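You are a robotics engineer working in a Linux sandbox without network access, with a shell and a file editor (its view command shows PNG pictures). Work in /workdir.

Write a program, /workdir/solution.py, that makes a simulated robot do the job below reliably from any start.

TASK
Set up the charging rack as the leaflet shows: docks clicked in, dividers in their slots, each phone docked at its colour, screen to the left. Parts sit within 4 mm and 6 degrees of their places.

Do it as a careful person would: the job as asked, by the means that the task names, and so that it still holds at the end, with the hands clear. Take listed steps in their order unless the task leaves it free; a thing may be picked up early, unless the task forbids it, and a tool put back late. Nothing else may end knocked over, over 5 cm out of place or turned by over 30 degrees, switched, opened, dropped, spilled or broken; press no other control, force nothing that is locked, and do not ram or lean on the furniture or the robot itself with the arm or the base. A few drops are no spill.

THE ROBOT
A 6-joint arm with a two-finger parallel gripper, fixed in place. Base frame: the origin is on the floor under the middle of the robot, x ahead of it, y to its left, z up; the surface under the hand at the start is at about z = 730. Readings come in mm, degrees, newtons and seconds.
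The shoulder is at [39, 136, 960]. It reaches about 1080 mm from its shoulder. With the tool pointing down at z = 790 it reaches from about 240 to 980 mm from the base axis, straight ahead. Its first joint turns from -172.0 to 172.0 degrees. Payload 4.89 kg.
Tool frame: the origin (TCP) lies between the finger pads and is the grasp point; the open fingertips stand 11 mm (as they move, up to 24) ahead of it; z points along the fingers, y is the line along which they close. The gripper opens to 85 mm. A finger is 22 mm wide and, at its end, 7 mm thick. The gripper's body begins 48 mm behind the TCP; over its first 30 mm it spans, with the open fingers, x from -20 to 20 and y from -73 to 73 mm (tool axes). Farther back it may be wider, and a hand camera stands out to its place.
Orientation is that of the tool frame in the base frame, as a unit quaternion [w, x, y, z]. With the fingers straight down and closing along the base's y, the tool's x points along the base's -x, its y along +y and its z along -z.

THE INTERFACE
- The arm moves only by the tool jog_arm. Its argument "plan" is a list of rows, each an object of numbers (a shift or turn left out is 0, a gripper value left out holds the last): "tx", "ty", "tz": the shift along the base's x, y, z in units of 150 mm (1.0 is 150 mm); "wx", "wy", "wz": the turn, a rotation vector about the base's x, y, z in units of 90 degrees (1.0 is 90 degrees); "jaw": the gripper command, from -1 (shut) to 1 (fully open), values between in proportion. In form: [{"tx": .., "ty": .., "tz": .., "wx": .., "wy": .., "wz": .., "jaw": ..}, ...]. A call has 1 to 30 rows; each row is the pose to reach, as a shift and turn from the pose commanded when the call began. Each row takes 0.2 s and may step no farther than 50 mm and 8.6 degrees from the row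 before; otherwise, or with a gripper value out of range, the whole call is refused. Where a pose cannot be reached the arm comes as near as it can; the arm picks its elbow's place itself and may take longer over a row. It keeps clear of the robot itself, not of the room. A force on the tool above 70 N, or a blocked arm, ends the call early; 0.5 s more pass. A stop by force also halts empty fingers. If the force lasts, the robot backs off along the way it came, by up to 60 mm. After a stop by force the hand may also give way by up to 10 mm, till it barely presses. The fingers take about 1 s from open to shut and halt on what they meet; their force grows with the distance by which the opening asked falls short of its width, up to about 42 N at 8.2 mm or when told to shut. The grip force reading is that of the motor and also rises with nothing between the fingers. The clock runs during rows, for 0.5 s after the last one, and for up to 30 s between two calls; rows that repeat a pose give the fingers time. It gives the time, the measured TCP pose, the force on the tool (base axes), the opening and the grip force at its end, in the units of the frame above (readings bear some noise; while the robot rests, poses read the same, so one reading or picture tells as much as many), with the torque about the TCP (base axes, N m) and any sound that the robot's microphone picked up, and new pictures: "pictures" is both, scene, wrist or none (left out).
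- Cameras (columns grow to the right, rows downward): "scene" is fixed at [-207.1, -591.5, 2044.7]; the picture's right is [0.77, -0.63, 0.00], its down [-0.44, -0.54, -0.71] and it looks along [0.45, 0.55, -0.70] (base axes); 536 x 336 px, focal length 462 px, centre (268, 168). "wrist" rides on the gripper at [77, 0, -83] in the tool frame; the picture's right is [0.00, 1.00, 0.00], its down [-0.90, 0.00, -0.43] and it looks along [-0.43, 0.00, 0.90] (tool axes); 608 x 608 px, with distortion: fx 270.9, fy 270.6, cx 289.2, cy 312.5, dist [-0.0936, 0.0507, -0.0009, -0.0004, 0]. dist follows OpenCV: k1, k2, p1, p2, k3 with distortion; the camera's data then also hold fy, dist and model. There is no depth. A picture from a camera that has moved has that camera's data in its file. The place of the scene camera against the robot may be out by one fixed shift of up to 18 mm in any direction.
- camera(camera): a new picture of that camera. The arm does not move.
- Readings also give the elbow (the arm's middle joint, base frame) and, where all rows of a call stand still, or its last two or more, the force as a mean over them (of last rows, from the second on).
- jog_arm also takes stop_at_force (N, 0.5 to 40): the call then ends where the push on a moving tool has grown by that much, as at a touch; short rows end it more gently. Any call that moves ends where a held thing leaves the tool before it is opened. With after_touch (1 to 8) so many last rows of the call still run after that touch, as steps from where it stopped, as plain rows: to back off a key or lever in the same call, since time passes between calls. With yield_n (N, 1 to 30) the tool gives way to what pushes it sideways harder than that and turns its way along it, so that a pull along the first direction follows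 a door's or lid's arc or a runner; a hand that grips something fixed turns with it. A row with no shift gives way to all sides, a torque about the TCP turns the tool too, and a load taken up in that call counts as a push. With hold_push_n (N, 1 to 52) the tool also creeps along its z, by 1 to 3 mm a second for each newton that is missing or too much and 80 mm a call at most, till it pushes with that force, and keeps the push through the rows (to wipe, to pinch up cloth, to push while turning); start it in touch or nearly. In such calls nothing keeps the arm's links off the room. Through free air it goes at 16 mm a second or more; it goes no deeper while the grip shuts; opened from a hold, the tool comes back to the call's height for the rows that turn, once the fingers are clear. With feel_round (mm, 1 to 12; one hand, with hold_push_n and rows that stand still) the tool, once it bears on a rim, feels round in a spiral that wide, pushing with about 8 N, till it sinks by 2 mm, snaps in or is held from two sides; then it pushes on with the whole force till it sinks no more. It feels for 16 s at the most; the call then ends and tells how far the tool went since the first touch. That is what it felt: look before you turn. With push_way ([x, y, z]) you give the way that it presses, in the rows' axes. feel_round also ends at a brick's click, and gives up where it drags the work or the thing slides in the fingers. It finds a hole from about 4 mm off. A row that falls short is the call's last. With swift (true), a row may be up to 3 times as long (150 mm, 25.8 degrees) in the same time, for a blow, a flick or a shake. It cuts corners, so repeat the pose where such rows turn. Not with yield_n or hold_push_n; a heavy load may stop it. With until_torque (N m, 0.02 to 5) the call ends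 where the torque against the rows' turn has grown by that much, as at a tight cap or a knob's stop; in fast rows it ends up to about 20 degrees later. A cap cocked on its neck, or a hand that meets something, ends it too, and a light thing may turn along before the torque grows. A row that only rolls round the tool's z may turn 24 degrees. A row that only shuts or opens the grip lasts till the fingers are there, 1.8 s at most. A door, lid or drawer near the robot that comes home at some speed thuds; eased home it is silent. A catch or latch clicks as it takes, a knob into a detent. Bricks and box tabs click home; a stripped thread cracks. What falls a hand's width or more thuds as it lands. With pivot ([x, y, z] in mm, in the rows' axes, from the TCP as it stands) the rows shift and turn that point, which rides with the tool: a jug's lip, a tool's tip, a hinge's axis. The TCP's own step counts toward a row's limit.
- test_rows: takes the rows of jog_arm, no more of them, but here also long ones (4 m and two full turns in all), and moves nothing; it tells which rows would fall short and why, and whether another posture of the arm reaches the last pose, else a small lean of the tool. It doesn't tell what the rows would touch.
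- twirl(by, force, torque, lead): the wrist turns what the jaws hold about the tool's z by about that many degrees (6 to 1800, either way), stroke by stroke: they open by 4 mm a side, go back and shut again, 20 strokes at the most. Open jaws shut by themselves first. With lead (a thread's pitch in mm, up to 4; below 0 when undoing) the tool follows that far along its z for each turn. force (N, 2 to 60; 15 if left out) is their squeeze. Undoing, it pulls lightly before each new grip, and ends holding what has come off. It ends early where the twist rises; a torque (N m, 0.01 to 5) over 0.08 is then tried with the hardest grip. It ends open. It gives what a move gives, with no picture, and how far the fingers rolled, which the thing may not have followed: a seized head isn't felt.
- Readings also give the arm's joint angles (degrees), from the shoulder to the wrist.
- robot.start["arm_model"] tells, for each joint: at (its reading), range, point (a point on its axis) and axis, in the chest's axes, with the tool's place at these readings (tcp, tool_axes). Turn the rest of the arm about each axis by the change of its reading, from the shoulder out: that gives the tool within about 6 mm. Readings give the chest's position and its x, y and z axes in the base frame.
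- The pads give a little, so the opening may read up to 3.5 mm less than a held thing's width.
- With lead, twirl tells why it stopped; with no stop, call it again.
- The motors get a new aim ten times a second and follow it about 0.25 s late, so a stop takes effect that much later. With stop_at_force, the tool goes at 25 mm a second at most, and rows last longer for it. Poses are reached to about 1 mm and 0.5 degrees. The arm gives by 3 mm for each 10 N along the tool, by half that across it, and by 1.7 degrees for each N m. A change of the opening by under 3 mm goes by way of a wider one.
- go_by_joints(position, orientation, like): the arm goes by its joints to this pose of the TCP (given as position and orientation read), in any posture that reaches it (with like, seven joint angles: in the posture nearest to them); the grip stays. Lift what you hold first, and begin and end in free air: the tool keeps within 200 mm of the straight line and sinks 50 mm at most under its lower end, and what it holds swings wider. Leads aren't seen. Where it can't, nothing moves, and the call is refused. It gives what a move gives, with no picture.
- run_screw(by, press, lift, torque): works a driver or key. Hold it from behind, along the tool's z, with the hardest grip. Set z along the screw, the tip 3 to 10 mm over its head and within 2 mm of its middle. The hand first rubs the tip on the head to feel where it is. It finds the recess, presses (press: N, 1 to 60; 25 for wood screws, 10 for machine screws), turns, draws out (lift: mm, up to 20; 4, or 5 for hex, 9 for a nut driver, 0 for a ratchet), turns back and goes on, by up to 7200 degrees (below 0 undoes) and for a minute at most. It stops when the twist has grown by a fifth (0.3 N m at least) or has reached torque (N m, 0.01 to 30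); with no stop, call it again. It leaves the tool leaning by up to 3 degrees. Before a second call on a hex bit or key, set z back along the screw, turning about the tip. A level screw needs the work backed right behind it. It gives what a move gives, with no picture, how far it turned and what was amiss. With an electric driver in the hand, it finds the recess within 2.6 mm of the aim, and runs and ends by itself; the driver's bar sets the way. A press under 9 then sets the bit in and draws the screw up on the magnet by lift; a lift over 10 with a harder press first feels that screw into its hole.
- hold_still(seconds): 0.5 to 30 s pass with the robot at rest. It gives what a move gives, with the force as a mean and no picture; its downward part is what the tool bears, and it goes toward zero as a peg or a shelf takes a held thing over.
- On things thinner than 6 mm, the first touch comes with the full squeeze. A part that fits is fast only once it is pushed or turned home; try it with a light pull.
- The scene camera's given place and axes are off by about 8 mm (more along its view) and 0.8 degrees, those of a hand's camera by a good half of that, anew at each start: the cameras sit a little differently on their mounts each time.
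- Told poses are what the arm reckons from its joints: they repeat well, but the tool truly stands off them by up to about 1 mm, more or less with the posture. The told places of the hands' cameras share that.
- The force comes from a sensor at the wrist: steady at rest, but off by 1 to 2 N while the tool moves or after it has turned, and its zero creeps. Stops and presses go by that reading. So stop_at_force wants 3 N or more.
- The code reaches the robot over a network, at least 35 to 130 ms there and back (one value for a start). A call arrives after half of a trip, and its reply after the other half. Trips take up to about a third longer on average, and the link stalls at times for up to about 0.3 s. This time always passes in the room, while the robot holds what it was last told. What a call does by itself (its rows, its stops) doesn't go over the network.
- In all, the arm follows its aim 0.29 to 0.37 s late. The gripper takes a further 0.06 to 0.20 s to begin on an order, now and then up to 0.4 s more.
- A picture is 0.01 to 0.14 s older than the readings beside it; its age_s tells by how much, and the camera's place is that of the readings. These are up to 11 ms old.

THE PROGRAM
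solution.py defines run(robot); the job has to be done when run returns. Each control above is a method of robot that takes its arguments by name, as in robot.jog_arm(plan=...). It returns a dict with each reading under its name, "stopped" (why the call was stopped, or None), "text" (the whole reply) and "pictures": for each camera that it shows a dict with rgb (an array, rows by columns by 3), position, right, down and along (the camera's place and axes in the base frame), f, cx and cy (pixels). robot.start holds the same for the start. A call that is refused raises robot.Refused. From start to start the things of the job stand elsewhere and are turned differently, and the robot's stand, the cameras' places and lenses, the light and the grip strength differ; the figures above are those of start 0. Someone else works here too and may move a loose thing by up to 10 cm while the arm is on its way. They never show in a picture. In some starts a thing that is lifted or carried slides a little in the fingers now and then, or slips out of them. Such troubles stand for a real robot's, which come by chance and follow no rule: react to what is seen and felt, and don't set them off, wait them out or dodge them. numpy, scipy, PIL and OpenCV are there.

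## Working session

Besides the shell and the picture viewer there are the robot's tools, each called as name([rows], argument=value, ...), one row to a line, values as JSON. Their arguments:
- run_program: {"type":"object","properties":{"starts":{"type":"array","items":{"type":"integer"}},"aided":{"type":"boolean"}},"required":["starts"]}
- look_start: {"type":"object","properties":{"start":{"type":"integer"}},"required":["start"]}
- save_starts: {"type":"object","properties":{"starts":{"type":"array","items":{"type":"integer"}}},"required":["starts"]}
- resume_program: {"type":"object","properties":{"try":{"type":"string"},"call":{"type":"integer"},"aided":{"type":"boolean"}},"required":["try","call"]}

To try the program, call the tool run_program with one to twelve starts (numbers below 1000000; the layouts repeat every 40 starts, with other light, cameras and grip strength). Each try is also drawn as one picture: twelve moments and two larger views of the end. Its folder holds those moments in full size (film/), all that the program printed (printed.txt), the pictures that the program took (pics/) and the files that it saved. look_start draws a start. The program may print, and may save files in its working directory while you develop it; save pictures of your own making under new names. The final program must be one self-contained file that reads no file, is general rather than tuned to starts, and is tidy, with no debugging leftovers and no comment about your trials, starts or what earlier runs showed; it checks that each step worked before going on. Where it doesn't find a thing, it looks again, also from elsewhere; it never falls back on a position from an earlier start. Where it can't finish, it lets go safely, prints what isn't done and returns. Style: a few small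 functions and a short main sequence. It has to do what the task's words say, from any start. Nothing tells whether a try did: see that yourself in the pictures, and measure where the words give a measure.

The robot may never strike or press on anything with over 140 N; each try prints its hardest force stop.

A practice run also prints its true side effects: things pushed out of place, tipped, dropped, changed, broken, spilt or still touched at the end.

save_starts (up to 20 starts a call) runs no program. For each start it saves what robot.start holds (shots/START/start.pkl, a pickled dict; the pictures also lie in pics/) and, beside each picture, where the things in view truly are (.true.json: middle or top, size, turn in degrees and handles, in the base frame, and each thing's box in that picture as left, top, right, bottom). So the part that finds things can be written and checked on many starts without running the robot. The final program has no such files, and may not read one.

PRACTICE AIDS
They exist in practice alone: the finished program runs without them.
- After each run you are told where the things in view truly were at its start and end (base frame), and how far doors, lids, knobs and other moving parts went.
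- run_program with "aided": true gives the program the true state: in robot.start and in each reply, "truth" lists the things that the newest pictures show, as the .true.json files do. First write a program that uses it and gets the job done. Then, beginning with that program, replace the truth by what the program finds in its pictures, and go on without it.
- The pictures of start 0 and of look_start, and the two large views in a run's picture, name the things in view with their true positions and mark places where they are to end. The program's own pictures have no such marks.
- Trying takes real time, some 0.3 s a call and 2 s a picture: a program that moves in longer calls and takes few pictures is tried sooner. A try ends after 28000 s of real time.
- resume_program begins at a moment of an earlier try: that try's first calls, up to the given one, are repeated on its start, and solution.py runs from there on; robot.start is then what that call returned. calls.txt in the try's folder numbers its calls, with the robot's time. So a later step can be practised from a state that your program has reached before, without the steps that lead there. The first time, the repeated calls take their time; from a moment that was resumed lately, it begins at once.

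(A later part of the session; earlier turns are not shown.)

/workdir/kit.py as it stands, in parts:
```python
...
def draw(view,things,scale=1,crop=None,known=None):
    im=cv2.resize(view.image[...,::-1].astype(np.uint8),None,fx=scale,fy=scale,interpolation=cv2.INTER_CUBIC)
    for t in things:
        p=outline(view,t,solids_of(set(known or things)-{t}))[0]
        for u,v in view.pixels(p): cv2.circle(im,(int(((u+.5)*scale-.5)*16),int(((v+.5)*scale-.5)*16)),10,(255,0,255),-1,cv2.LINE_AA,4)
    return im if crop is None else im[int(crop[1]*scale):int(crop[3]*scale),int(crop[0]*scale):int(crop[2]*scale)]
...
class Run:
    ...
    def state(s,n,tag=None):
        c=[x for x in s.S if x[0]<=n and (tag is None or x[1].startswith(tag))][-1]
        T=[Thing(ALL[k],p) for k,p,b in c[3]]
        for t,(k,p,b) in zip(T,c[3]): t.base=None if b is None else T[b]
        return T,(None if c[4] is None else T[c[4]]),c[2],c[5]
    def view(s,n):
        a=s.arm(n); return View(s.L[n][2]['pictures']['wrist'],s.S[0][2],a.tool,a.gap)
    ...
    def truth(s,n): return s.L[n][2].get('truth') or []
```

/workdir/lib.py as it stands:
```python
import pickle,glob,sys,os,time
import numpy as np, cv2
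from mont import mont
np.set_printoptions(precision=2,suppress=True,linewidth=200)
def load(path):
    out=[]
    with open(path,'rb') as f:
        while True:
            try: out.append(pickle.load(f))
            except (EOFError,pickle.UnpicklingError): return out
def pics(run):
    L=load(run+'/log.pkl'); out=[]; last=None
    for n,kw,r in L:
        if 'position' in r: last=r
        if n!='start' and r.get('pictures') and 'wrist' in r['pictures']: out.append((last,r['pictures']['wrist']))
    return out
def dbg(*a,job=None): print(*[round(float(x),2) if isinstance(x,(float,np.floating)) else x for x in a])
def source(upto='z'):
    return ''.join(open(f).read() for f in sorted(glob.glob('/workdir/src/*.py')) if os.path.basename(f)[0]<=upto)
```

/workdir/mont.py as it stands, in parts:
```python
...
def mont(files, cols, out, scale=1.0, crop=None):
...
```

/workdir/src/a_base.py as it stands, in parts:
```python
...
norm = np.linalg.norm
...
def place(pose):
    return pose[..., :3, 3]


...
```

run_program(starts=[49,52,53,54,55,56,58,61], aided=true)

```text
start 49: the program ran to its end; ended at 973 s after 367 calls; force stops 0; side effects: none; picture: runs/019_start49/film.png
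truly, at the start (base frame, mm): black divider middle [575.0, 22.0, 766.0], turned -10.0 degrees; black divider middle [606.0, 17.0, 766.0], turned -10.0 degrees; black divider middle [638.0, 12.0, 766.0], turned -10.0 degrees; black divider middle [669.0, 6.0, 766.0], turned -10.0 degrees; black divider middle [701.0, 1.0, 766.0], turned -10.0 degrees; black divider middle [732.0, -4.0, 766.0], turned -10.0 degrees; black divider middle [764.0, -10.0, 766.0], turned -10.0 degrees; small red phone middle [616.0, 613.0, 796.0], turned -24.0 degrees; small blue phone middle [501.0, 664.0, 796.0], turned -24.0 degrees; small green phone middle [693.0, 579.0, 796.0], turned -24.0 degrees; small yellow phone middle [539.0, 647.0, 796.0], turned -24.0 degrees; small white phone middle [654.0, 596.0, 796.0], turned -24.0 degrees; small purple phone middle [578.0, 630.0, 796.0], turned -24.0 degrees; white dock middle [707.0, 494.0, 747.0], turned 70.0 degrees; white dock middle [673.0, 366.0, 756.0], turned -92.0 degrees; white dock middle [672.0, 316.0, 756.0], turned -92.0 degrees
truly, at the end (base frame, mm): black divider middle [449.0, 394.0, 732.0], turned 134.0 degrees; black divider middle [606.0, 17.0, 766.0], turned -10.0 degrees; black divider middle [638.0, 12.0, 766.0], turned -10.0 degrees; black divider middle [669.0, 6.0, 766.0], turned -10.0 degrees; black divider middle [701.0, 1.0, 766.0], turned -10.0 degrees; black divider middle [732.0, -4.0, 766.0], turned -10.0 degrees; black divider middle [764.0, -10.0, 766.0], turned -10.0 degrees; small red phone middle [616.0, 613.0, 796.0], turned -24.0 degrees; small blue phone middle [501.0, 664.0, 796.0], turned -24.0 degrees; small green phone middle [693.0, 579.0, 796.0], turned -24.0 degrees; small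 yellow phone middle [539.0, 647.0, 796.0], turned -24.0 degrees; small white phone middle [654.0, 596.0, 796.0], turned -24.0 degrees; small purple phone middle [578.0, 630.0, 796.0], turned -24.0 degrees; white dock middle [580.0, 445.0, 759.0], turned 90.0 degrees; white dock middle [580.0, 345.0, 759.0], turned -90.0 degrees; white dock middle [580.0, 295.0, 759.0], turned -90.0 degrees
Looking again: the dock is not in the fingers
Looking again: the divider is not in the fingers
Looking again: the divider is not in the fingers
Looking again: the divider is not in the fingers
Looking again: the divider has moved
Looking again: the divider is not in the fingers
Looking again: the divider is not in the fingers
Looking again: the divider is not in the fingers
Looking again: the divider is not in the fingers
Stopped because the divider is not in the fingers. Not in the rack: 7 x divider, 1 x red phone, 1 x blue phone, 1 x green phone, 1 x yellow phone, 1 x white phone, 1 x purple phone

start 52: the program ran to its end; ended at 1272 s after 455 calls; force stops 0; side effects: none; picture: runs/019_start52/film.png
truly, at the start (base frame, mm): black divider middle [525.0, 100.0, 766.0], turned -12.0 degrees; black divider middle [556.0, 94.0, 766.0], turned -12.0 degrees; black divider middle [587.0, 87.0, 766.0], turned -12.0 degrees; black divider middle [619.0, 81.0, 766.0], turned -12.0 degrees; black divider middle [650.0, 75.0, 766.0], turned -12.0 degrees; black divider middle [681.0, 68.0, 766.0], turned -12.0 degrees; black divider middle [713.0, 62.0, 766.0], turned -12.0 degrees; small red phone middle [627.0, 658.0, 796.0], turned 17.0 degrees; small blue phone middle [506.0, 620.0, 796.0], turned 17.0 degrees; small green phone middle [707.0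, 683.0, 796.0], turned 17.0 degrees; small yellow phone middle [546.0, 633.0, 796.0], turned 17.0 degrees; small white phone middle [667.0, 670.0, 796.0], turned 17.0 degrees; small purple phone middle [587.0, 645.0, 796.0], turned 17.0 degrees; white dock middle [682.0, 537.0, 747.0], turned 101.0 degrees; white dock middle [682.0, 438.0, 756.0], turned -87.0 degrees; white dock middle [685.0, 388.0, 756.0], turned -87.0 degrees
truly, at the end (base frame, mm): black divider middle [580.0, 520.0, 770.0], turned 90.0 degrees; black divider middle [580.0, 470.0, 770.0], turned 90.0 degrees; black divider middle [580.0, 420.0, 770.0], turned 90.0 degrees; black divider middle [580.0, 370.0, 770.0], turned 90.0 degrees; black divider middle [580.0, 320.0, 770.0], turned 90.0 degrees; black divider middle [580.0, 270.0, 770.0], turned 90.0 degrees; black divider middle [580.0, 219.0, 770.0], turned 90.0 degrees; small red phone middle [580.0, 495.0, 820.0], turned -90.0 degrees; small blue phone middle [580.0, 445.0, 820.0], turned -90.0 degrees; small green phone middle [580.0, 395.0, 820.0], turned -90.0 degrees; small yellow phone middle [580.0, 345.0, 820.0], turned -90.0 degrees; small white phone middle [580.0, 295.0, 820.0], turned -89.0 degrees; small purple phone middle [580.0, 245.0, 820.0], turned -90.0 degrees; white dock middle [580.0, 495.0, 759.0], turned 90.0 degrees; white dock middle [580.0, 395.0, 759.0], turned -89.0 degrees; white dock middle [580.0, 345.0, 759.0], turned -90.0 degrees
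Looking again: the dock is not in the fingers
Looking again: the divider is not in the fingers
The rack is set up.

start 53: the program ran to its end; ended at 1363 s after 467 calls; force stops 0; side effects: none; picture: runs/019_start53/film.png
truly, at the start (base frame, mm): black divider middle [583.0, 29.0, 766.0], turned -14.0 degrees; black divider middle [614.0, 21.0, 766.0], turned -14.0 degrees; black divider middle [645.0, 14.0, 766.0], turned -14.0 degrees; black divider middle [676.0, 6.0, 766.0], turned -14.0 degrees; black divider middle [707.0, -1.0, 766.0], turned -14.0 degrees; black divider middle [738.0, -9.0, 766.0], turned -14.0 degrees; black divider middle [769.0, -16.0, 766.0], turned -14.0 degrees; small red phone middle [749.0, 603.0, 796.0], turned -2.0 degrees; small blue phone middle [623.0, 608.0, 796.0], turned -2.0 degrees; small green phone middle [833.0, 600.0, 796.0], turned -2.0 degrees; small yellow phone middle [665.0, 607.0, 796.0], turned -2.0 degrees; small white phone middle [791.0, 602.0, 796.0], turned -2.0 degrees; small purple phone middle [707.0, 605.0, 796.0], turned -2.0 degrees; white dock middle [777.0, 482.0, 747.0], turned -48.0 degrees; white dock middle [778.0, 369.0, 756.0], turned -85.0 degrees; white dock middle [783.0, 319.0, 756.0], turned -85.0 degrees
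truly, at the end (base frame, mm): black divider middle [630.0, 470.0, 770.0], turned 90.0 degrees; black divider middle [630.0, 420.0, 770.0], turned 90.0 degrees; black divider middle [448.0, 312.0, 732.0], turned 140.0 degrees; black divider middle [676.0, 6.0, 766.0], turned -13.0 degrees; black divider middle [708.0, -1.0, 766.0], turned -13.0 degrees; black divider middle [739.0, -9.0, 766.0], turned -13.0 degrees; black divider middle [770.0, -16.0, 766.0], turned -13.0 degrees; small red phone middle [749.0, 603.0, 796.0], turned -2.0 degrees; small blue phone middle [623.0, 608.0, 796.0], turned -2.0 degrees; small green phone middle [833.0, 600.0, 796.0], turned -2.0 degrees; small yellow phone middle [665.0, 607.0, 796.0], turned -2.0 degrees; small white phone middle [791.0, 602.0, 796.0], turned -2.0 degrees; small purple phone middle [707.0, 605.0, 796.0], turned -2.0 degrees; white dock middle [630.0, 445.0, 759.0], turned -90.0 degrees; white dock middle [630.0, 395.0, 759.0], turned -90.0 degrees; white dock middle [630.0, 345.0, 759.0], turned -90.0 degrees
Looking again: the dock is not in the fingers
Looking again: the divider is not in the fingers
Looking again: the divider is not in the fingers
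Looking again: the divider is not in the fingers
Looking again: the divider is not in the fingers
Looking again: the divider is not in the fingers
Looking again: the divider is not in the fingers
Looking again: the divider is not in the fingers
Looking again: the divider is not in the fingers
Stopped because the divider is not in the fingers. Not in the rack: 5 x divider, 1 x red phone, 1 x blue phone, 1 x green phone, 1 x yellow phone, 1 x white phone, 1 x purple phone

start 54: the program ran to its end; ended at 2276 s after 794 calls; force stops 0; side effects: none; picture: runs/019_start54/film.png
truly, at the start (base frame, mm): black divider middle [437.0, -26.0, 766.0], turned 1.0 degrees; black divider middle [469.0, -26.0, 766.0], turned 1.0 degrees; black divider middle [501.0, -26.0, 766.0], turned 1.0 degrees; black divider middle [533.0, -25.0, 766.0], turned 1.0 degrees; black divider middle [565.0, -25.0, 766.0], turned 1.0 degrees; black divider middle [597.0, -25.0, 766.0], turned 1.0 degrees; black divider middle [629.0, -24.0, 766.0], turned 1.0 degrees; small red phone middle [590.0, 510.0, 796.0], turned -25.0 degrees; small blue phone middle [477.0, 564.0, 796.0], turned -25.0 degrees; small green phone middle [666.0, 474.0, 796.0], turned -25.0 degrees; small yellow phone middle [515.0, 546.0, 796.0], turned -25.0 degrees; small white phone middle [628.0, 492.0, 796.0], turned -25.0 degrees; small purple phone middle [553.0, 528.0, 796.0], turned -25.0 degrees; white dock middle [710.0, 360.0, 756.0], turned -88.0 degrees; white dock middle [711.0, 310.0, 756.0], turned -88.0 degrees; white dock middle [713.0, 260.0, 756.0], turned -88.0 degrees
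truly, at the end (base frame, mm): black divider middle [580.0, 120.0, 770.0], turned -90.0 degrees; black divider middle [580.0, 170.0, 770.0], turned 90.0 degrees; black divider middle [580.0, 219.0, 770.0], turned 90.0 degrees; black divider middle [580.0, 269.0, 770.0], turned 90.0 degrees; black divider middle [580.0, 319.0, 770.0], turned 90.0 degrees; black divider middle [580.0, 369.0, 770.0], turned 90.0 degrees; black divider middle [580.0, 420.0, 770.0], turned 90.0 degrees; small red phone middle [580.0, 395.0, 820.0], turned -90.0 degrees; small blue phone middle [580.0, 345.0, 820.0], turned -90.0 degrees; small green phone middle [580.0, 295.0, 820.0], turned -90.0 degrees; small yellow phone middle [580.0, 245.0, 820.0], turned -90.0 degrees; small white phone middle [580.0, 195.0, 820.0], turned -90.0 degrees; small purple phone middle [580.0, 145.0, 820.0], turned -90.0 degrees; white dock middle [580.0, 345.0, 759.0], turned -90.0 degrees; white dock middle [580.0, 295.0, 759.0], turned -90.0 degrees; white dock middle [580.0, 245.0, 759.0], turned -90.0 degrees
Looking again: the dock is not in the fingers
Looking again: the divider is not in the fingers
Looking again: the divider is not in the fingers
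Looking again: the divider is not in the fingers
Looking again: the blue phone is not in the fingers
Looking again: the blue phone does not go home
Looking again: a blue phone is not to be seen
Looking again: a blue phone is not to be seen
Looking again: a blue phone is not to be seen
Looking again: a blue phone is not to be seen
Looking again: a blue phone is not to be seen
The rack is set up.

start 55: the program ran to its end; ended at 1407 s after 501 calls; force stops 0; side effects: none; picture: runs/019_start55/film.png
truly, at the start (base frame, mm): black divider middle [475.0, 66.0, 766.0], turned 29.0 degrees; black divider middle [503.0, 81.0, 766.0], turned 29.0 degrees; black divider middle [531.0, 97.0, 766.0], turned 29.0 degrees; black divider middle [559.0, 112.0, 766.0], turned 29.0 degrees; black divider middle [587.0, 127.0, 766.0], turned 29.0 degrees; black divider middle [615.0, 143.0, 766.0], turned 29.0 degrees; black divider middle [643.0, 158.0, 766.0], turned 29.0 degrees; small red phone middle [660.0, 661.0, 796.0], turned 0.0 degrees; small blue phone middle [534.0, 662.0, 796.0], turned 0.0 degrees; small green phone middle [744.0, 661.0, 796.0], turned 0.0 degrees; small yellow phone middle [576.0, 662.0, 796.0], turned 0.0 degrees; small white phone middle [702.0, 661.0, 796.0], turned 0.0 degrees; small purple phone middle [618.0, 661.0, 796.0], turned 0.0 degrees; white dock middle [725.0, 558.0, 747.0], turned -45.0 degrees; white dock middle [742.0, 408.0, 756.0], turned -82.0 degrees; white dock middle [749.0, 358.0, 756.0], turned -82.0 degrees
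truly, at the end (base frame, mm): black divider middle [580.0, 220.0, 770.0], turned 90.0 degrees; black divider middle [580.0, 270.0, 770.0], turned 90.0 degrees; black divider middle [580.0, 321.0, 770.0], turned 90.0 degrees; black divider middle [580.0, 370.0, 770.0], turned 90.0 degrees; black divider middle [580.0, 419.0, 770.0], turned 90.0 degrees; black divider middle [580.0, 470.0, 770.0], turned 90.0 degrees; black divider middle [580.0, 521.0, 770.0], turned 90.0 degrees; small red phone middle [580.0, 495.0, 820.0], turned -90.0 degrees; small blue phone middle [580.0, 445.0, 820.0], turned -90.0 degrees; small green phone middle [580.0, 395.0, 820.0], turned -90.0 degrees; small yellow phone middle [580.0, 345.0, 820.0], turned -90.0 degrees; small white phone middle [580.0, 295.0, 820.0], turned -90.0 degrees; small purple phone middle [580.0, 245.0, 820.0], turned -90.0 degrees; white dock middle [580.0, 495.0, 759.0], turned -90.0 degrees; white dock middle [580.0, 445.0, 759.0], turned -90.0 degrees; white dock middle [580.0, 395.0, 759.0], turned -90.0 degrees
Looking again: the dock is not in the fingers
Looking again: the divider is not in the fingers
Looking again: the red phone is not in the fingers
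Looking again: the blue phone is not in the fingers
The rack is set up.

start 56: the program ran to its end; ended at 1199 s after 426 calls; force stops 0; side effects: none; picture: runs/019_start56/film.png
truly, at the start (base frame, mm): black divider middle [663.0, -49.0, 766.0], turned 1.0 degrees; black divider middle [695.0, -48.0, 766.0], turned 1.0 degrees; black divider middle [727.0, -47.0, 766.0], turned 1.0 degrees; black divider middle [759.0, -46.0, 766.0], turned 1.0 degrees; black divider middle [791.0, -46.0, 766.0], turned 1.0 degrees; black divider middle [823.0, -45.0, 766.0], turned 1.0 degrees; black divider middle [855.0, -44.0, 766.0], turned 1.0 degrees; small red phone middle [768.0, 553.0, 796.0], turned -9.0 degrees; small blue phone middle [643.0, 573.0, 796.0], turned -9.0 degrees; small green phone middle [851.0, 540.0, 796.0], turned -9.0 degrees; small yellow phone middle [685.0, 567.0, 796.0], turned -9.0 degrees; small white phone middle [809.0, 547.0, 796.0], turned -9.0 degrees; small purple phone middle [726.0, 560.0, 796.0], turned -9.0 degrees; white dock middle [753.0, 463.0, 756.0], turned -80.0 degrees; white dock middle [762.0, 414.0, 756.0], turned -80.0 degrees; white dock middle [771.0, 365.0, 756.0], turned -80.0 degrees
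truly, at the end (base frame, mm): black divider middle [680.0, 120.0, 770.0], turned 90.0 degrees; black divider middle [680.0, 169.0, 770.0], turned 90.0 degrees; black divider middle [680.0, 220.0, 770.0], turned 90.0 degrees; black divider middle [680.0, 269.0, 770.0], turned 90.0 degrees; black divider middle [680.0, 320.0, 770.0], turned 90.0 degrees; black divider middle [680.0, 369.0, 770.0], turned 90.0 degrees; black divider middle [680.0, 420.0, 770.0], turned 90.0 degrees; small red phone middle [680.0, 395.0, 820.0], turned -90.0 degrees; small blue phone middle [680.0, 345.0, 820.0], turned -90.0 degrees; small green phone middle [680.0, 295.0, 820.0], turned -90.0 degrees; small yellow phone middle [680.0, 245.0, 820.0], turned -90.0 degrees; small white phone middle [680.0, 195.0, 820.0], turned -90.0 degrees; small purple phone middle [680.0, 145.0, 820.0], turned -90.0 degrees; white dock middle [680.0, 395.0, 759.0], turned -90.0 degrees; white dock middle [680.0, 345.0, 759.0], turned -90.0 degrees; white dock middle [680.0, 295.0, 759.0], turned -90.0 degrees
Looking again: the dock is not in the fingers
Looking again: the divider is not in the fingers
The rack is set up.

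start 58: the program ran to its end; ended at 1420 s after 493 calls; force stops 0; side effects: none; picture: runs/019_start58/film.png
truly, at the start (base frame, mm): black divider middle [584.0, 53.0, 766.0], turned -5.0 degrees; black divider middle [616.0, 51.0, 766.0], turned -5.0 degrees; black divider middle [648.0, 48.0, 766.0], turned -5.0 degrees; black divider middle [680.0, 45.0, 766.0], turned -5.0 degrees; black divider middle [712.0, 42.0, 766.0], turned -5.0 degrees; black divider middle [743.0, 40.0, 766.0], turned -5.0 degrees; black divider middle [775.0, 37.0, 766.0], turned -5.0 degrees; small red phone middle [677.0, 648.0, 796.0], turned -22.0 degrees; small blue phone middle [561.0, 696.0, 796.0], turned -22.0 degrees; small green phone middle [755.0, 617.0, 796.0], turned -22.0 degrees; small yellow phone middle [599.0, 680.0, 796.0], turned -22.0 degrees; small white phone middle [716.0, 632.0, 796.0], turned -22.0 degrees; small purple phone middle [638.0, 664.0, 796.0], turned -22.0 degrees; white dock middle [741.0, 556.0, 739.0], turned -91.0 degrees; white dock middle [760.0, 445.0, 756.0], turned -90.0 degrees; white dock middle [760.0, 395.0, 756.0], turned -90.0 degrees
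truly, at the end (base frame, mm): black divider middle [630.0, 519.0, 770.0], turned 90.0 degrees; black divider middle [630.0, 469.0, 770.0], turned 90.0 degrees; black divider middle [630.0, 419.0, 770.0], turned 90.0 degrees; black divider middle [630.0, 370.0, 770.0], turned 90.0 degrees; black divider middle [630.0, 320.0, 770.0], turned 90.0 degrees; black divider middle [630.0, 269.0, 770.0], turned 90.0 degrees; black divider middle [630.0, 219.0, 770.0], turned 90.0 degrees; small red phone middle [630.0, 495.0, 820.0], turned -90.0 degrees; small blue phone middle [630.0, 445.0, 820.0], turned -90.0 degrees; small green phone middle [630.0, 395.0, 820.0], turned -90.0 degrees; small yellow phone middle [630.0, 345.0, 820.0], turned -90.0 degrees; small white phone middle [630.0, 295.0, 820.0], turned -90.0 degrees; small purple phone middle [630.0, 245.0, 820.0], turned -90.0 degrees; white dock middle [630.0, 495.0, 759.0], turned -90.0 degrees; white dock middle [630.0, 395.0, 759.0], turned -90.0 degrees; white dock middle [630.0, 345.0, 759.0], turned -90.0 degrees
Looking again: the dock is not in the fingers
Looking again: the divider is not in the fingers
Looking again: the divider is not in the fingers
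Looking again: the purple phone is not in the fingers
The rack is set up.

start 61: the program ran to its end; ended at 1119 s after 377 calls; force stops 0; side effects: none; picture: runs/019_start61/film.png
truly, at the start (base frame, mm): black divider middle [559.0, 26.0, 766.0], turned 21.0 degrees; black divider middle [589.0, 38.0, 766.0], turned 21.0 degrees; black divider middle [619.0, 49.0, 766.0], turned 21.0 degrees; black divider middle [648.0, 61.0, 766.0], turned 21.0 degrees; black divider middle [678.0, 72.0, 766.0], turned 21.0 degrees; black divider middle [708.0, 84.0, 766.0], turned 21.0 degrees; black divider middle [738.0, 96.0, 766.0], turned 21.0 degrees; small red phone middle [679.0, 654.0, 796.0], turned 4.0 degrees; small blue phone middle [553.0, 645.0, 796.0], turned 4.0 degrees; small green phone middle [762.0, 661.0, 796.0], turned 4.0 degrees; small yellow phone middle [595.0, 648.0, 796.0], turned 4.0 degrees; small white phone middle [720.0, 657.0, 796.0], turned 4.0 degrees; small purple phone middle [637.0, 651.0, 796.0], turned 4.0 degrees; white dock middle [779.0, 574.0, 756.0], turned -88.0 degrees; white dock middle [780.0, 524.0, 756.0], turned -88.0 degrees; white dock middle [782.0, 474.0, 756.0], turned -88.0 degrees
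truly, at the end (base frame, mm): black divider middle [559.0, 26.0, 766.0], turned 21.0 degrees; black divider middle [589.0, 38.0, 766.0], turned 21.0 degrees; black divider middle [619.0, 49.0, 766.0], turned 21.0 degrees; black divider middle [649.0, 61.0, 766.0], turned 21.0 degrees; black divider middle [679.0, 72.0, 766.0], turned 21.0 degrees; black divider middle [709.0, 84.0, 766.0], turned 21.0 degrees; black divider middle [674.0, 166.0, 732.0], turned 74.0 degrees; small red phone middle [679.0, 654.0, 796.0], turned 4.0 degrees; small blue phone middle [553.0, 645.0, 796.0], turned 4.0 degrees; small green phone middle [762.0, 661.0, 796.0], turned 4.0 degrees; small yellow phone middle [595.0, 648.0, 796.0], turned 4.0 degrees; small white phone middle [720.0, 657.0, 796.0], turned 4.0 degrees; small purple phone middle [637.0, 651.0, 796.0], turned 4.0 degrees; white dock middle [630.0, 445.0, 759.0], turned -89.0 degrees; white dock middle [630.0, 395.0, 759.0], turned -90.0 degrees; white dock middle [630.0, 345.0, 759.0], turned -90.0 degrees
Looking again: the dock is not in the fingers
Looking again: the divider is not in the fingers
Looking again: the divider is not in the fingers
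Looking again: the divider is not in the fingers
Looking again: the divider is not in the fingers
Looking again: the divider is not in the fingers
Looking again: the divider is not in the fingers
Looking again: the divider is not in the fingers
Looking again: the divider is not in the fingers
Stopped because the divider is not in the fingers. Not in the rack: 7 x divider, 1 x red phone, 1 x blue phone, 1 x green phone, 1 x yellow phone, 1 x white phone, 1 x purple phone
```

```bash
cd /workdir; for s in 49 53 61 54 58 52 55 56; do echo "== $s"; grep -h "grasp divider.* 70.0 \|grasp divider.* 62.0 \|gripped\|TROUBLE\|at pick divider\|lifted" runs/019_start$s/debug.txt | sed 's/ t=[0-9.]* cpu=[0-9]*//' | awk '/grasp divider/{on=1} on{print} /TROUBLE/{on=0} /lifted/{on=0}' | cut -c1-170 | head -24; done
```

```text
== 49
[190] grasp divider [552.24 107.94 732.08] False 62.0 78.0 [-21.    17.63  -0.  ] [-103.46   -0.      0.  ] [45.  0. -0.]
[192] at pick divider [552.33 109.06 732.24  62.11 -79.42 -79.43] 0.55 0.97
[195] gripped 62.1 [ 0.64 -0.    1.38  0.    0.23 -0.  ]
[196] lifted 89.89 0.71 1.0
[215] grasp divider [443.44 179.84 731.72] False 70.0 85.0 [ -0.   -15.47  -0.  ] [31.07 -0.    0.  ] [-45.   0.  -0.]
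[217] at pick divider [442.85 179.44 731.36 -81.22  45.98 -45.98] 0.95 0.97
[220] gripped 69.9 [-0.23 -0.    0.23 -0.   -0.28  0.  ]
[221] lifted -89.84 0.78 -1.0
[225] grasp divider [400.25 319.35 732.  ] True 70.0 85.0 [ -0.   -18.6  -31.74] [-45.  30.  -0.] [-89.79 -60.01  -0.01]
[227] at pick divider [ 400.72  318.66  731.52  -42.01  100.63 -100.63] 0.95 0.93
[230] gripped 57.5 [-0.64  0.   -1.91 -0.   -0.15  0.  ]
[232] TROUBLE the divider is not in the fingers
[248] grasp divider [408.79 320.63 731.66] True 70.0 85.0 [ 0.   18.6  31.74] [-49.59  30.    -0.  ] [-89.79 -60.01  -0.01]
[250] at pick divider [ 408.79  320.63  731.66   38.21 -103.83 -103.83] 0.0 -0.99
[250] TROUBLE the divider has moved
[266] grasp divider [438.69 405.67 731.69] True 70.0 85.0 [  0.    18.6  -31.74] [-49.15  30.    -0.  ] [-89.79 -60.01  -0.01]
[268] at pick divider [438.99 405.74 731.21  85.82  31.98  31.97] 0.95 0.97
[271] gripped 58.0 [-0.88  0.   -3.52  0.    0.34 -0.  ]
[273] TROUBLE the divider is not in the fingers
[291] grasp divider [441.55 404.89 731.62] True 70.0 85.0 [ 0.   18.6  31.74] [-49.58  30.    -0.  ] [-89.79 -60.01  -0.01]
[293] at pick divider [ 441.81  404.82  731.16   38.21 -103.83 -103.83] 0.95 0.97
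[296] gripped 57.5 [ 0.1   0.   -2.76 -0.    0.23 -0.  ]
[298] TROUBLE the divider is not in the fingers
[316] grasp divider [439.44 397.91 731.67] True 70.0 85.0 [  0.    18.6  -31.74] [-44.42  30.    -0.  ] [-89.79 -60.01  -0.01]
== 53
[221] grasp divider [698.57 261.64 742.09] False 70.0 85.0 [ 0.   15.47 -6.  ] [  0.12 -22.19  -0.43] [-45.   0.  -0.]
[223] at pick divider [698.24 262.13 742.29  84.92  85.35  57.19] 0.63 0.99
[226] gripped 70.0 [ 0.25 -0.   -0.13 -0.    0.1  -0.  ]
[227] lifted 67.95 0.46 0.93
[231] grasp divider [448.98 319.2  732.  ] True 70.0 85.0 [  0.    18.6  -31.74] [-45.  30.  -0.] [-89.75 -59.94   0.06]
[233] at pick divider [448.98 319.49 731.55  84.79  35.63  35.62] 0.84 0.97
[236] gripped 60.5 [-0.66 -0.   -1.3   0.   -0.09  0.  ]
[238] TROUBLE the divider is not in the fingers
[256] grasp divider [452.86 319.07 730.57] False 70.0 85.0 [ 0.   16.47 -6.  ] [-47.73  -0.47  -0.18] [-45.   0.  -0.]
[258] at pick divider [453.42 319.63 730.55  85.87  33.45  32.92] 0.95 0.98
[261] gripped 70.0 [-0.56  0.   -0.03  0.   -0.05 -0.  ]
[262] lifted 89.5 0.76 1.0
[266] grasp divider [448.87 319.44 732.  ] True 70.0 85.0 [  0.    18.6  -31.74] [-45.  30.  -0.] [-89.75 -59.94   0.06]
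[268] at pick divider [448.59 319.87 731.54  84.88  35.32  35.32] 0.83 0.97
[271] gripped 60.5 [-0.22 -0.   -1.44  0.    0.11 -0.  ]
[273] TROUBLE the divider is not in the fingers
[291] grasp divider [452.76 319.27 730.84] False 70.0 85.0 [ 0.   16.47  6.  ] [-48.42  -0.55  -0.31] [-45.   0.   0.]
[293] at pick divider [ 453.19  319.78  730.85   38.74 -102.42 -103.18] 0.95 0.98
[296] gripped 70.0 [-0.08  0.    0.38 -0.    0.39  0.  ]
[297] lifted 89.43 1.26 1.0
[301] grasp divider [448.33 319.28 732.  ] True 70.0 85.0 [ 0.   18.6  31.74] [-45.  30.   0.] [-89.75 -59.94   0.06]
[303] at pick divider [ 448.4   319.96  731.55   42.04 -100.61 -100.61] 0.87 0.96
[306] gripped 59.1 [-0.5  -0.   -1.39  0.   -0.04  0.  ]
[308] TROUBLE the divider is not in the fingers
== 61
[201] grasp divider [675.11 165.68 731.75] False 70.0 85.0 [ 0.   15.47 -6.  ] [-106.66   -0.     -0.  ] [-0.  0. -0.]
[203] at pick divider [675.62 165.59 731.67  89.32 -12.96 -12.95] 0.88 0.98
[206] gripped 60.3 [ 0.35  0.   -5.46  0.   -0.02 -0.  ]
[208] TROUBLE the divider is not in the fingers
[226] grasp divider [674.05 165.51 731.75] False 70.0 85.0 [ 0.   15.47  6.  ] [-106.27   -0.     -0.  ] [-0.  0.  0.]
[228] at pick divider [674.54 165.77 731.61  16.97 118.54 118.54] 0.86 0.99
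[231] gripped 61.6 [ 0.08  0.   -5.22  0.    0.14 -0.  ]
[233] TROUBLE the divider is not in the fingers
[251] grasp divider [674.22 165.57 731.7 ] False 70.0 85.0 [ 0.   15.47  6.  ] [-106.2   -0.    -0. ] [-0.  0.  0.]
[253] at pick divider [674.56 165.57 731.56  16.83 118.62 118.62] 0.84 0.98
[256] gripped 60.3 [ 0.31  0.   -6.46 -0.   -0.   -0.  ]
[258] TROUBLE the divider is not in the fingers
[276] grasp divider [674.27 165.46 730.87] False 70.0 85.0 [ 0.   16.47  6.  ] [-106.25   -0.08   -0.24] [-0.  0.  0.]
[278] at pick divider [674.58 165.35 730.9   17.08 118.6  118.83] 0.89 0.98
[281] gripped 60.3 [ 0.32  0.   -5.12 -0.    0.06  0.  ]
[283] TROUBLE the divider is not in the fingers
[301] grasp divider [674.36 165.46 731.16] False 70.0 85.0 [ 0.   16.47  6.  ] [-106.39    0.04   -0.54] [-0.  0.  0.]
[303] at pick divider [674.72 165.52 731.14  17.69 118.65 118.74] 0.88 0.98
[306] gripped 61.1 [-0.08  0.   -4.7  -0.    0.15 -0.  ]
[308] TROUBLE the divider is not in the fingers
[326] grasp divider [674.83 165.31 731.17] False 70.0 85.0 [ 0.   16.47 -6.  ] [-106.39   -0.25   -0.54] [-0.  0. -0.]
[328] at pick divider [675.16 165.09 731.16  89.64 -12.57 -13.36] 0.88 0.98
[331] gripped 61.6 [-0.22  0.   -4.85 -0.    0.12 -0.  ]
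[333] TROUBLE the divider is not in the fingers
== 54
[292] grasp divider [534.13  68.94 732.  ] True 70.0 85.0 [ 0.   18.6  31.74] [ 71.77 -30.    -0.  ] [89.99 60.06  0.01]
[294] at pick divider [534.    68.71 732.11  18.56 117.6  117.6 ] 0.68 0.98
[297] gripped 65.2 [-0.4  -0.   -3.8   0.   -0.11  0.  ]
[299] TROUBLE the divider is not in the fingers
[315] grasp divider [536.82  62.82 730.54] False 70.0 85.0 [ 0.   17.47  6.  ] [-114.77   -0.61    0.03] [-45.   0.   0.]
[317] at pick divider [536.38  62.33 730.72  24.64 113.01 114.19] 0.9 0.98
[320] gripped 70.0 [ 0.03 -0.    1.45 -0.    0.    0.  ]
[321] lifted 89.38 0.86 1.0
[325] grasp divider [400.28 270.67 732.  ] True 70.0 85.0 [ 0.   18.6  31.74] [-45.  30.   0.] [-90.01 -60.06  -0.01]
[327] at pick divider [ 400.41  271.36  731.51   41.7  -100.89 -100.9 ] 0.95 0.95
[330] gripped 69.6 [ 0.18  0.   -0.21 -0.    0.06  0.  ]
[331] lifted 89.86 0.75 1.0
[341] grasp divider [437.64 -25.66 764.64] True 70.0 85.0 [0.   0.43 8.44] [ 0.47 -9.96  0.01] [-90.   -10.06  -0.01]
[343] at pick divider [436.3  -25.58 765.08   0.04  -0.02 -89.42] 0.91 0.98
[346] gripped 70.0 [ 0.05 -0.   -0.18 -0.   -0.21  0.  ]
[347] lifted 0.03 1.29 -0.0
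== 58
[268] grasp divider [729.79 129.46 730.58] False 62.0 78.0 [21.   18.63  0.  ] [-69.51  -0.44  -0.43] [90.  0.  0.]
[270] at pick divider [729.97 129.65 730.67  59.02  84.29  84.09] 0.9 0.98
[273] gripped 61.9 [ 0.1   0.    0.56 -0.   -0.38  0.  ]
[274] lifted 89.46 0.54 1.0
[295] grasp divider [640.15  98.29 747.27] True 70.0 85.0 [  0.    12.54 -28.24] [ 24.13  19.54 -21.13] [-89.82 -59.93   0.03]
[297] at pick divider [641.14  98.23 746.58  46.74  95.41  62.31] 0.84 0.98
[300] gripped 69.9 [-0.39 -0.   -0.75 -0.    0.06  0.  ]
[301] lifted 67.81 0.15 0.93
== 52
[238] grasp divider [635.26 167.04 731.25] False 70.0 78.0 [ 0.   15.47 21.  ] [-38.29  -0.29  -0.07] [-45.   0.   0.]
[240] at pick divider [635.47 167.16 731.19  46.2  -96.39 -96.83] 0.87 0.99
[243] gripped 69.8 [-0.52  0.    0.27  0.   -0.26  0.  ]
[244] lifted 89.61 0.72 1.0
[248] grasp divider [400.81 369.56 732.  ] True 70.0 85.0 [ 0.   18.6  31.74] [-45.  30.   0.] [-89.86 -60.02   0.1 ]
[250] at pick divider [ 402.1   369.63  731.56   41.62 -100.96 -100.97] 0.95 0.97
[253] gripped 69.4 [ 0.21 -0.   -0.05 -0.   -0.43 -0.  ]
[254] lifted 89.92 0.82 1.0
== 55
[229] grasp divider [561.69 406.62 777.59] True 70.0 85.0 [ 0.    7.74 19.4 ] [-51.61 -59.24   0.09] [89.93 30.04 -0.  ]
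[231] at pick divider [561.71 406.6  777.55  85.65  29.59  30.1 ] 0.65 0.9
[234] gripped 69.9 [-0.4  -0.   -0.2   0.    0.17 -0.  ]
[235] lifted 89.15 0.66 1.0
== 56
```

```bash
cd /workdir && cat tmp/fd.py; cat tmp/t5.py
```

```text
from kit import *
import re
np.set_printoptions(precision=1,suppress=True,linewidth=200)
for d in sys.argv[1:]:
    R=Run(d); want=False
    for l in open(R.dir+'/debug.txt'):
        m=re.match(r'\[(\d+) [^\]]*\] (.*)',l)
        if not m: continue
        n=int(m[1])
        if m[2].startswith('grasp'): w=m[2].split(']')[1].split(); want='divider' in m[2] and float(w[1])>10; width=float(w[1])
        if m[2].startswith('gripped') and want:
            a=R.arm(n); pads=a.tool@hand_boxes(width)[5:7]; low=(place(pads)-extent(pads))[:,2]-TABLE
            r=R.L[n][2]; t=min([t for t in R.truth(n-1) if 'divider' in t['name']],key=lambda t:norm(t['centre']-place(a.tool)))
            nxt=[R.L[k][2] for k in range(n+1,n+4)]
            print(d[-3:],n,'w',width,'lean %.0f'%lean_of(a.tool),'low',low,'gap',r['finger_gap'],'Fz',R.L[n-1][2]['ft_force'][2],r['ft_force'][2],'z',t['centre'][2],t['tilt'],'then',[x.get('finger_gap') for x in nxt],[(x.get('stopped') or '')[18:45] for x in nxt[:2]])
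from kit import *
R=Run(sys.argv[1]); a,b=int(sys.argv[2]),int(sys.argv[3]); name=sys.argv[4]
np.set_printoptions(precision=1,suppress=True,linewidth=200)
for n in range(a,b+1):
    c,kw,r=R.L[n]
    if 'position' not in r: continue
    p=np.array(r['position'])
    T=[t for t in R.truth(n) if name in t['name']]
    t=min(T,key=lambda t:norm(np.array(t['centre'])-p)) if T else {}
    print(n,p,'F',np.array(r['ft_force']),'gap',r['finger_gap'],r['grasp_force'],t.get('centre'),t.get('yaw'),t.get('tilt'),(r['stopped'] or '')[:50],r.get('heard') or '')
```

```bash
cd /workdir && ./py tmp/fd.py 019_start49 019_start53 019_start61 019_start54 019_start58 019_start52 015_start263 015_start242 014_start242 | cut -c1-200; ./py tmp/t5.py 019_start61 202 208 divider;  ./py tmp/t5.py 019_start49 226 232 divider; ./py tmp/t5.py 019_start53 232 238 divider;  ./py tmp/t5.py 019_start52 249 254 divider
```

```text
t49 195 w 62.0 lean 0 low [-0.3 -0.1] gap 62.1 Fz 0.0 0.7 z 734.0 90 then [62.1, 52.0, 78.0] ['', ' the held thing left the to']
t49 220 w 70.0 lean 0 low [ 0.2 -0. ] gap 69.9 Fz -0.4 0.7 z 732.0 90 then [69.9, 69.9, 69.9] ['', '']
t49 230 w 70.0 lean 30 low [2.4 2.2] gap 57.5 Fz 0.6 0.0 z 732.0 90 then [85.1, 85.1, 85.1] ['', '']
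t49 271 w 70.0 lean 30 low [3.4 3.7] gap 58.0 Fz 0.5 -0.7 z 732.0 90 then [85.1, 85.1, 85.1] ['', '']
t49 296 w 70.0 lean 30 low [2.3 2.4] gap 57.5 Fz 0.1 0.0 z 732.0 90 then [85.1, 85.1, 85.1] ['', '']
t49 321 w 70.0 lean 30 low [2.4 2.2] gap 58.9 Fz -0.1 -0.8 z 732.0 90 then [85.1, 85.1, 85.1] ['', '']
t49 346 w 70.0 lean 30 low [1.7 2.1] gap 60.5 Fz 0.0 1.0 z 732.0 90 then [85.1, 85.1, 85.1] ['', '']
t53 226 w 70.0 lean 22 low [9.6 9.8] gap 70.0 Fz 0.3 0.9 z 744.0 112 then [70.0, 70.0, 70.0] ['', '']
t53 236 w 70.0 lean 30 low [1.8 1.9] gap 60.5 Fz -0.3 0.0 z 732.0 90 then [85.0, 85.0, 85.0] ['', '']
t53 261 w 70.0 lean 0 low [0.4 0.7] gap 70.0 Fz -0.1 0.2 z 732.0 90 then [70.0, 70.0, 70.0] ['', '']
t53 271 w 70.0 lean 30 low [1.7 1.8] gap 60.5 Fz 0.3 -0.2 z 732.0 90 then [85.0, 85.0, 85.0] ['', '']
t53 296 w 70.0 lean 1 low [0.2 0.5] gap 70.0 Fz 0.0 0.4 z 732.0 90 then [70.0, 70.0, 70.0] ['', '']
t53 306 w 70.0 lean 30 low [1.8 1.9] gap 59.1 Fz -0.3 0.6 z 732.0 90 then [85.0, 85.0, 85.0] ['', '']
t53 331 w 70.0 lean 1 low [-0.2  0.5] gap 70.0 Fz 0.2 0.9 z 732.0 90 then [70.0, 70.0, 70.0] ['', '']
t53 341 w 70.0 lean 30 low [1.8 1.9] gap 59.5 Fz 0.0 6.6 z 732.0 90 then [85.0, 85.0, 85.0] ['', '']
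t53 366 w 70.0 lean 0 low [ 0.1 -0. ] gap 70.0 Fz 0.0 0.5 z 732.0 90 then [70.0, 70.0, 70.0] ['', '']
t53 376 w 70.0 lean 30 low [1.9 1.8] gap 60.5 Fz 0.4 4.0 z 732.0 90 then [85.0, 85.0, 85.0] ['', '']
t53 401 w 70.0 lean 0 low [-0.2 -0.2] gap 70.0 Fz 0.2 0.5 z 732.0 90 then [70.0, 70.0, 70.0] ['', '']
t53 411 w 70.0 lean 30 low [2.  2.1] gap 58.4 Fz -0.1 1.3 z 732.0 90 then [85.0, 85.0, 85.0] ['', '']
t53 436 w 70.0 lean 0 low [0.4 0.2] gap 70.0 Fz 0.1 0.7 z 732.0 90 then [70.0, 70.0, 70.0] ['', '']
t53 446 w 70.0 lean 30 low [2.1 2.2] gap 58.1 Fz -0.1 0.4 z 732.0 90 then [85.0, 85.0, 85.0] ['', '']
t61 206 w 70.0 lean 0 low [6.  6.2] gap 60.3 Fz 2.1 14.7 z 732.0 90 then [84.8, 84.8, 84.8] ['', '']
t61 231 w 70.0 lean 0 low [5.7 5.9] gap 61.6 Fz 3.1 14.6 z 732.0 90 then [85.3, 85.3, 85.3] ['', '']
t61 256 w 70.0 lean 0 low [7. 7.] gap 60.3 Fz 2.2 0.2 z 732.0 90 then [85.3, 85.3, 85.3] ['', '']
t61 281 w 70.0 lean 0 low [5.9 6.1] gap 60.3 Fz 2.5 14.3 z 732.0 90 then [84.8, 84.8, 84.8] ['', '']
t61 306 w 70.0 lean 0 low [5.6 6. ] gap 61.1 Fz 0.2 10.6 z 732.0 90 then [85.3, 85.3, 85.3] ['', '']
t61 331 w 70.0 lean 0 low [5.7 6.1] gap 61.6 Fz 1.3 10.2 z 732.0 90 then [85.3, 85.3, 85.3] ['', '']
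t61 356 w 70.0 lean 0 low [7.1 7.1] gap 60.8 Fz 3.7 0.0 z 732.0 90 then [85.3, 85.3, 85.3] ['', '']
t54 297 w 70.0 lean 30 low [2.6 5.2] gap 65.2 Fz -0.2 3.0 z 734.0 86 then [84.8, 84.8, 84.8] ['', '']
t54 320 w 70.0 lean 1 low [0.3 0.1] gap 70.0 Fz 0.6 1.1 z 732.0 90 then [70.0, 70.0, 70.0] ['', '']
t54 330 w 70.0 lean 30 low [0.5 0.3] gap 69.6 Fz 0.7 1.7 z 732.0 90 then [69.6, 69.6, 69.6] ['', '']
t54 346 w 70.0 lean 10 low [25.7 25.5] gap 70.0 Fz 0.2 0.3 z 766.0 0 then [70.0, 70.0, 70.0] ['', '']
t58 273 w 62.0 lean 0 low [0.  0.4] gap 61.9 Fz -0.1 0.6 z 732.0 90 then [61.9, 51.7, 78.8] ['', 'the held thing left the too']
t58 300 w 70.0 lean 29 low [ 0.8 27.4] gap 69.9 Fz -0.4 -0.2 z 749.0 99 then [69.9, 69.9, 69.9] ['', '']
t52 243 w 70.0 lean 0 low [-0.2  0.2] gap 69.8 Fz 0.1 0.4 z 732.0 90 then [69.8, 69.8, 69.8] ['', '']
t52 253 w 70.0 lean 30 low [0.3 0.4] gap 69.4 Fz -0.1 2.5 z 732.0 90 then [69.4, 69.4, 69.4] ['', '']
263 269 w 70.0 lean 0 low [1.4 1.1] gap 70.0 Fz 0.2 0.5 z 732.0 90 then [70.0, 70.0, 70.0] ['', '']
263 279 w 70.0 lean 30 low [2.2 2.2] gap 58.1 Fz 0.0 -0.3 z 732.0 90 then [84.7, 84.7, 84.7] ['', '']
263 304 w 70.0 lean 30 low [2.  1.9] gap 59.5 Fz 0.4 5.5 z 732.0 90 then [85.3, 85.3, 85.3] ['', '']
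263 329 w 70.0 lean 1 low [1.2 0.5] gap 70.0 Fz 0.0 0.2 z 732.0 90 then [70.0, 70.0, 70.0] ['', '']
263 339 w 70.0 lean 30 low [2.2 2.2] gap 59.8 Fz -0.2 0.3 z 732.0 90 then [85.3, 85.3, 85.3] ['', '']
263 364 w 70.0 lean 30 low [4.5 5.3] gap 61.2 Fz -0.3 10.8 z 732.0 90 then [85.3, 85.3, 85.3] ['', '']
263 389 w 70.0 lean 30 low [1.9 2.1] gap 60.5 Fz 0.2 0.7 z 732.0 90 then [85.3, 85.3, 85.3] ['', '']
263 414 w 70.0 lean 30 low [2.2 2.3] gap 59.2 Fz 0.2 0.5 z 732.0 90 then [85.3, 85.3, 85.3] ['', '']
263 439 w 70.0 lean 1 low [5.4 3.7] gap 62.9 Fz -0.6 8.7 z 732.0 90 then [85.3, 85.3, 85.3] ['', '']
242 233 w 70.0 lean 1 low [1.1 0.8] gap 70.0 Fz -1.0 -0.6 z 732.0 90 then [70.0, 70.0, 70.0] ['', '']
242 243 w 70.0 lean 30 low [2.4 2.5] gap 59.8 Fz -0.5 -0.2 z 732.0 90 then [84.7, 84.7, 84.7] ['', '']
242 268 w 70.0 lean 30 low [2.3 2.2] gap 59.8 Fz 0.1 4.8 z 732.0 90 then [85.0, 85.0, 85.0] ['', '']
242 293 w 70.0 lean 30 low [2.2 2.2] gap 59.8 Fz -1.0 2.2 z 732.0 90 then [85.0, 85.0, 85.0] ['', '']
242 318 w 70.0 lean 30 low [0.8 0.7] gap 69.6 Fz -1.4 -0.8 z 732.0 90 then [69.6, 69.6, 69.6] ['', '']
242 321 w 70.0 lean 45 low [0.5 0.4] gap 70.0 Fz 0.1 1.4 z 732.0 90 then [70.0, 70.0, 70.0] ['', '']
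202 [677.1 171.7 802.6] F [-0.4 -0.9  1.8] gap 85.3 0.1 [674.0, 165.0, 732.0] 74.0 90  
204 [677.2 171.5 781.1] F [-0.8 -1.1  1.4] gap 85.3 0.0 [674.0, 165.0, 732.0] 74.0 90  
205 [677.5 171.6 747.5] F [0.6 0.4 2.1] gap 85.3 0.3 [674.0, 165.0, 732.0] 74.0 90  
206 [677.7 171.6 752.6] F [-1.4  1.6 14.7] gap 60.3 5.9 [673.0, 166.0, 732.0] 136.0 90  
207 [677.8 171.5 753.1] F [ 0.1  0.5 -0.6] gap 84.8 0.1 [673.0, 166.0, 732.0] 74.0 90  
208 [677.4 171.1 802. ] F [-0.1 -0.4  0.2] gap 84.8 0.0 [673.0, 166.0, 732.0] 74.0 90  
226 [358.4 360.6 798.4] F [0.4 0.3 1.9] gap 84.9 0.0 [401.0, 319.0, 732.0] 135.0 90  
228 [365.  353.8 779.7] F [-0.1  1.   2.9] gap 84.9 0.0 [401.0, 319.0, 732.0] 135.0 90  
229 [378.4 340.9 750. ] F [0.6 0.3 0.6] gap 84.9 0.0 [401.0, 319.0, 732.0] 135.0 90  
230 [378.1 341.5 752.1] F [ 1.1 -0.2  0. ] gap 57.5 0.1 [409.0, 321.0, 732.0] 130.0 90 stopped in row 1: the held thing left the tool; th 
231 [378.1 341.5 752. ] F [ 0.9 -0.2 -0.3] gap 85.1 0.0 [409.0, 321.0, 732.0] 130.0 90  
232 [358.2 360.4 799.4] F [-0.2 -0.2 -1.1] gap 85.1 0.0 [409.0, 321.0, 732.0] 130.0 90  
232 [407.8 361.  797.6] F [0.5 0.1 0.6] gap 85.0 0.1 [450.0, 319.0, 732.0] 135.0 90  
234 [412.9 354.2 780.7] F [0.4 1.1 1.1] gap 85.0 0.1 [450.0, 319.0, 732.0] 135.0 90  
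235 [426.6 341.6 749.9] F [-0.1 -0.6 -0.3] gap 85.0 0.0 [450.0, 319.0, 732.0] 135.0 90  
236 [426.1 341.6 751.6] F [-0.2 -1.3  0. ] gap 60.5 0.2 [454.0, 319.0, 732.0] -2.0 90 stopped in row 1: the held thing left the tool; th 
237 [426.1 341.6 751.7] F [ 0.2 -0.6 -0.7] gap 85.0 0.3 [454.0, 319.0, 732.0] 132.0 90  
238 [406.7 361.1 798.9] F [-0.1 -0.4 -0.3] gap 85.0 0.0 [454.0, 319.0, 732.0] 132.0 90  
249 [358.9 411.6 798.4] F [ 0.7 -0.8 -0.2] gap 85.0 0.2 [401.0, 369.0, 732.0] -45.0 90  
251 [367.3 404.5 780.3] F [ 0.3 -0.4 -0.2] gap 85.0 0.0 [401.0, 369.0, 732.0] -45.0 90  
252 [379.4 391.9 750. ] F [-0.1 -0.1 -0.1] gap 85.0 0.1 [401.0, 369.0, 732.0] -45.0 90  
253 [379.4 392.1 750.1] F [ 0.1 -0.2  2.5] gap 69.4 16.8 [401.0, 370.0, 732.0] -42.0 90  
254 [379.6 392.1 790.8] F [-0.3 -0.1 -0.9] gap 69.4 16.9 [401.0, 370.0, 773.0] -44.0 90  
```

```bash
cd /workdir && cat > tmp/v1.py <<'EOF'
from kit import *
ims=[]
for arg in sys.argv[1:]:
    d,n,name=arg.split(':'); R=Run(d); n=int(n); v=R.view(n); T=R.state(n)[0]
    v.image=np.clip(255*(v.image/255)**0.7,0,255)
    p=min([t for t in T if name in t.shape.name],key=lambda t:norm(place(t.pose)-place(v.tool)))
    print(arg,p.pose.round(2).tolist(),'tool',v.tool.round(2).tolist(),[t for t in R.truth(n) if norm(t['centre']-place(p.pose))<20])
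    ims.append(draw(v,[p],1.3,(80,100,520,560),T))
mont(ims,len(ims),'tmp/m.png')
EOF
./py tmp/v1.py 019_start61:203:divider 019_start61:228:divider 019_start49:227:divider
```

```text
019_start61:203:divider [[0.96, -0.0, -0.28, 675.62], [-0.28, -0.0, -0.96, 165.59], [-0.0, 1.0, -0.0, 731.67], [0.0, 0.0, 0.0, 1.0]] tool [[0.29, 0.96, 0.0, 677.1], [0.96, -0.29, 0.0, 171.7], [0.0, 0.0, -1.0, 802.6], [0.0, 0.0, 0.0, 1.0]] [{'name': 'black divider', 'centre': [674.0, 165.0, 732.0], 'size': [4.0, 70.0, 62.0], 'yaw': 74.0, 'tilt': 90, 'foot_top_z': [730.0, 734.0]}]
019_start61:228:divider [[-0.96, -0.0, 0.28, 674.54], [0.28, -0.0, 0.96, 165.77], [0.0, 1.0, 0.0, 731.61], [0.0, 0.0, 0.0, 1.0]] tool [[0.28, 0.96, -0.0, 676.2], [0.96, -0.28, 0.0, 171.2], [0.0, -0.0, -1.0, 801.8], [0.0, 0.0, 0.0, 1.0]] [{'name': 'black divider', 'centre': [673.0, 166.0, 732.0], 'size': [4.0, 70.0, 62.0], 'yaw': 74.0, 'tilt': 90, 'foot_top_z': [730.0, 734.0]}]
019_start49:227:divider [[-0.7, -0.0, 0.71, 400.72], [-0.71, 0.0, -0.7, 318.66], [0.0, -1.0, -0.0, 731.52], [0.0, 0.0, 0.0, 1.0]] tool [[-0.61, 0.71, 0.35, 358.4], [0.62, 0.7, -0.35, 360.6], [-0.5, -0.0, -0.87, 798.4], [0.0, 0.0, 0.0, 1.0]] [{'name': 'black divider', 'centre': [401.0, 319.0, 732.0], 'size': [4.0, 70.0, 62.0], 'yaw': 135.0, 'tilt': 90, 'foot_top_z': [730.0, 734.0]}]
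```

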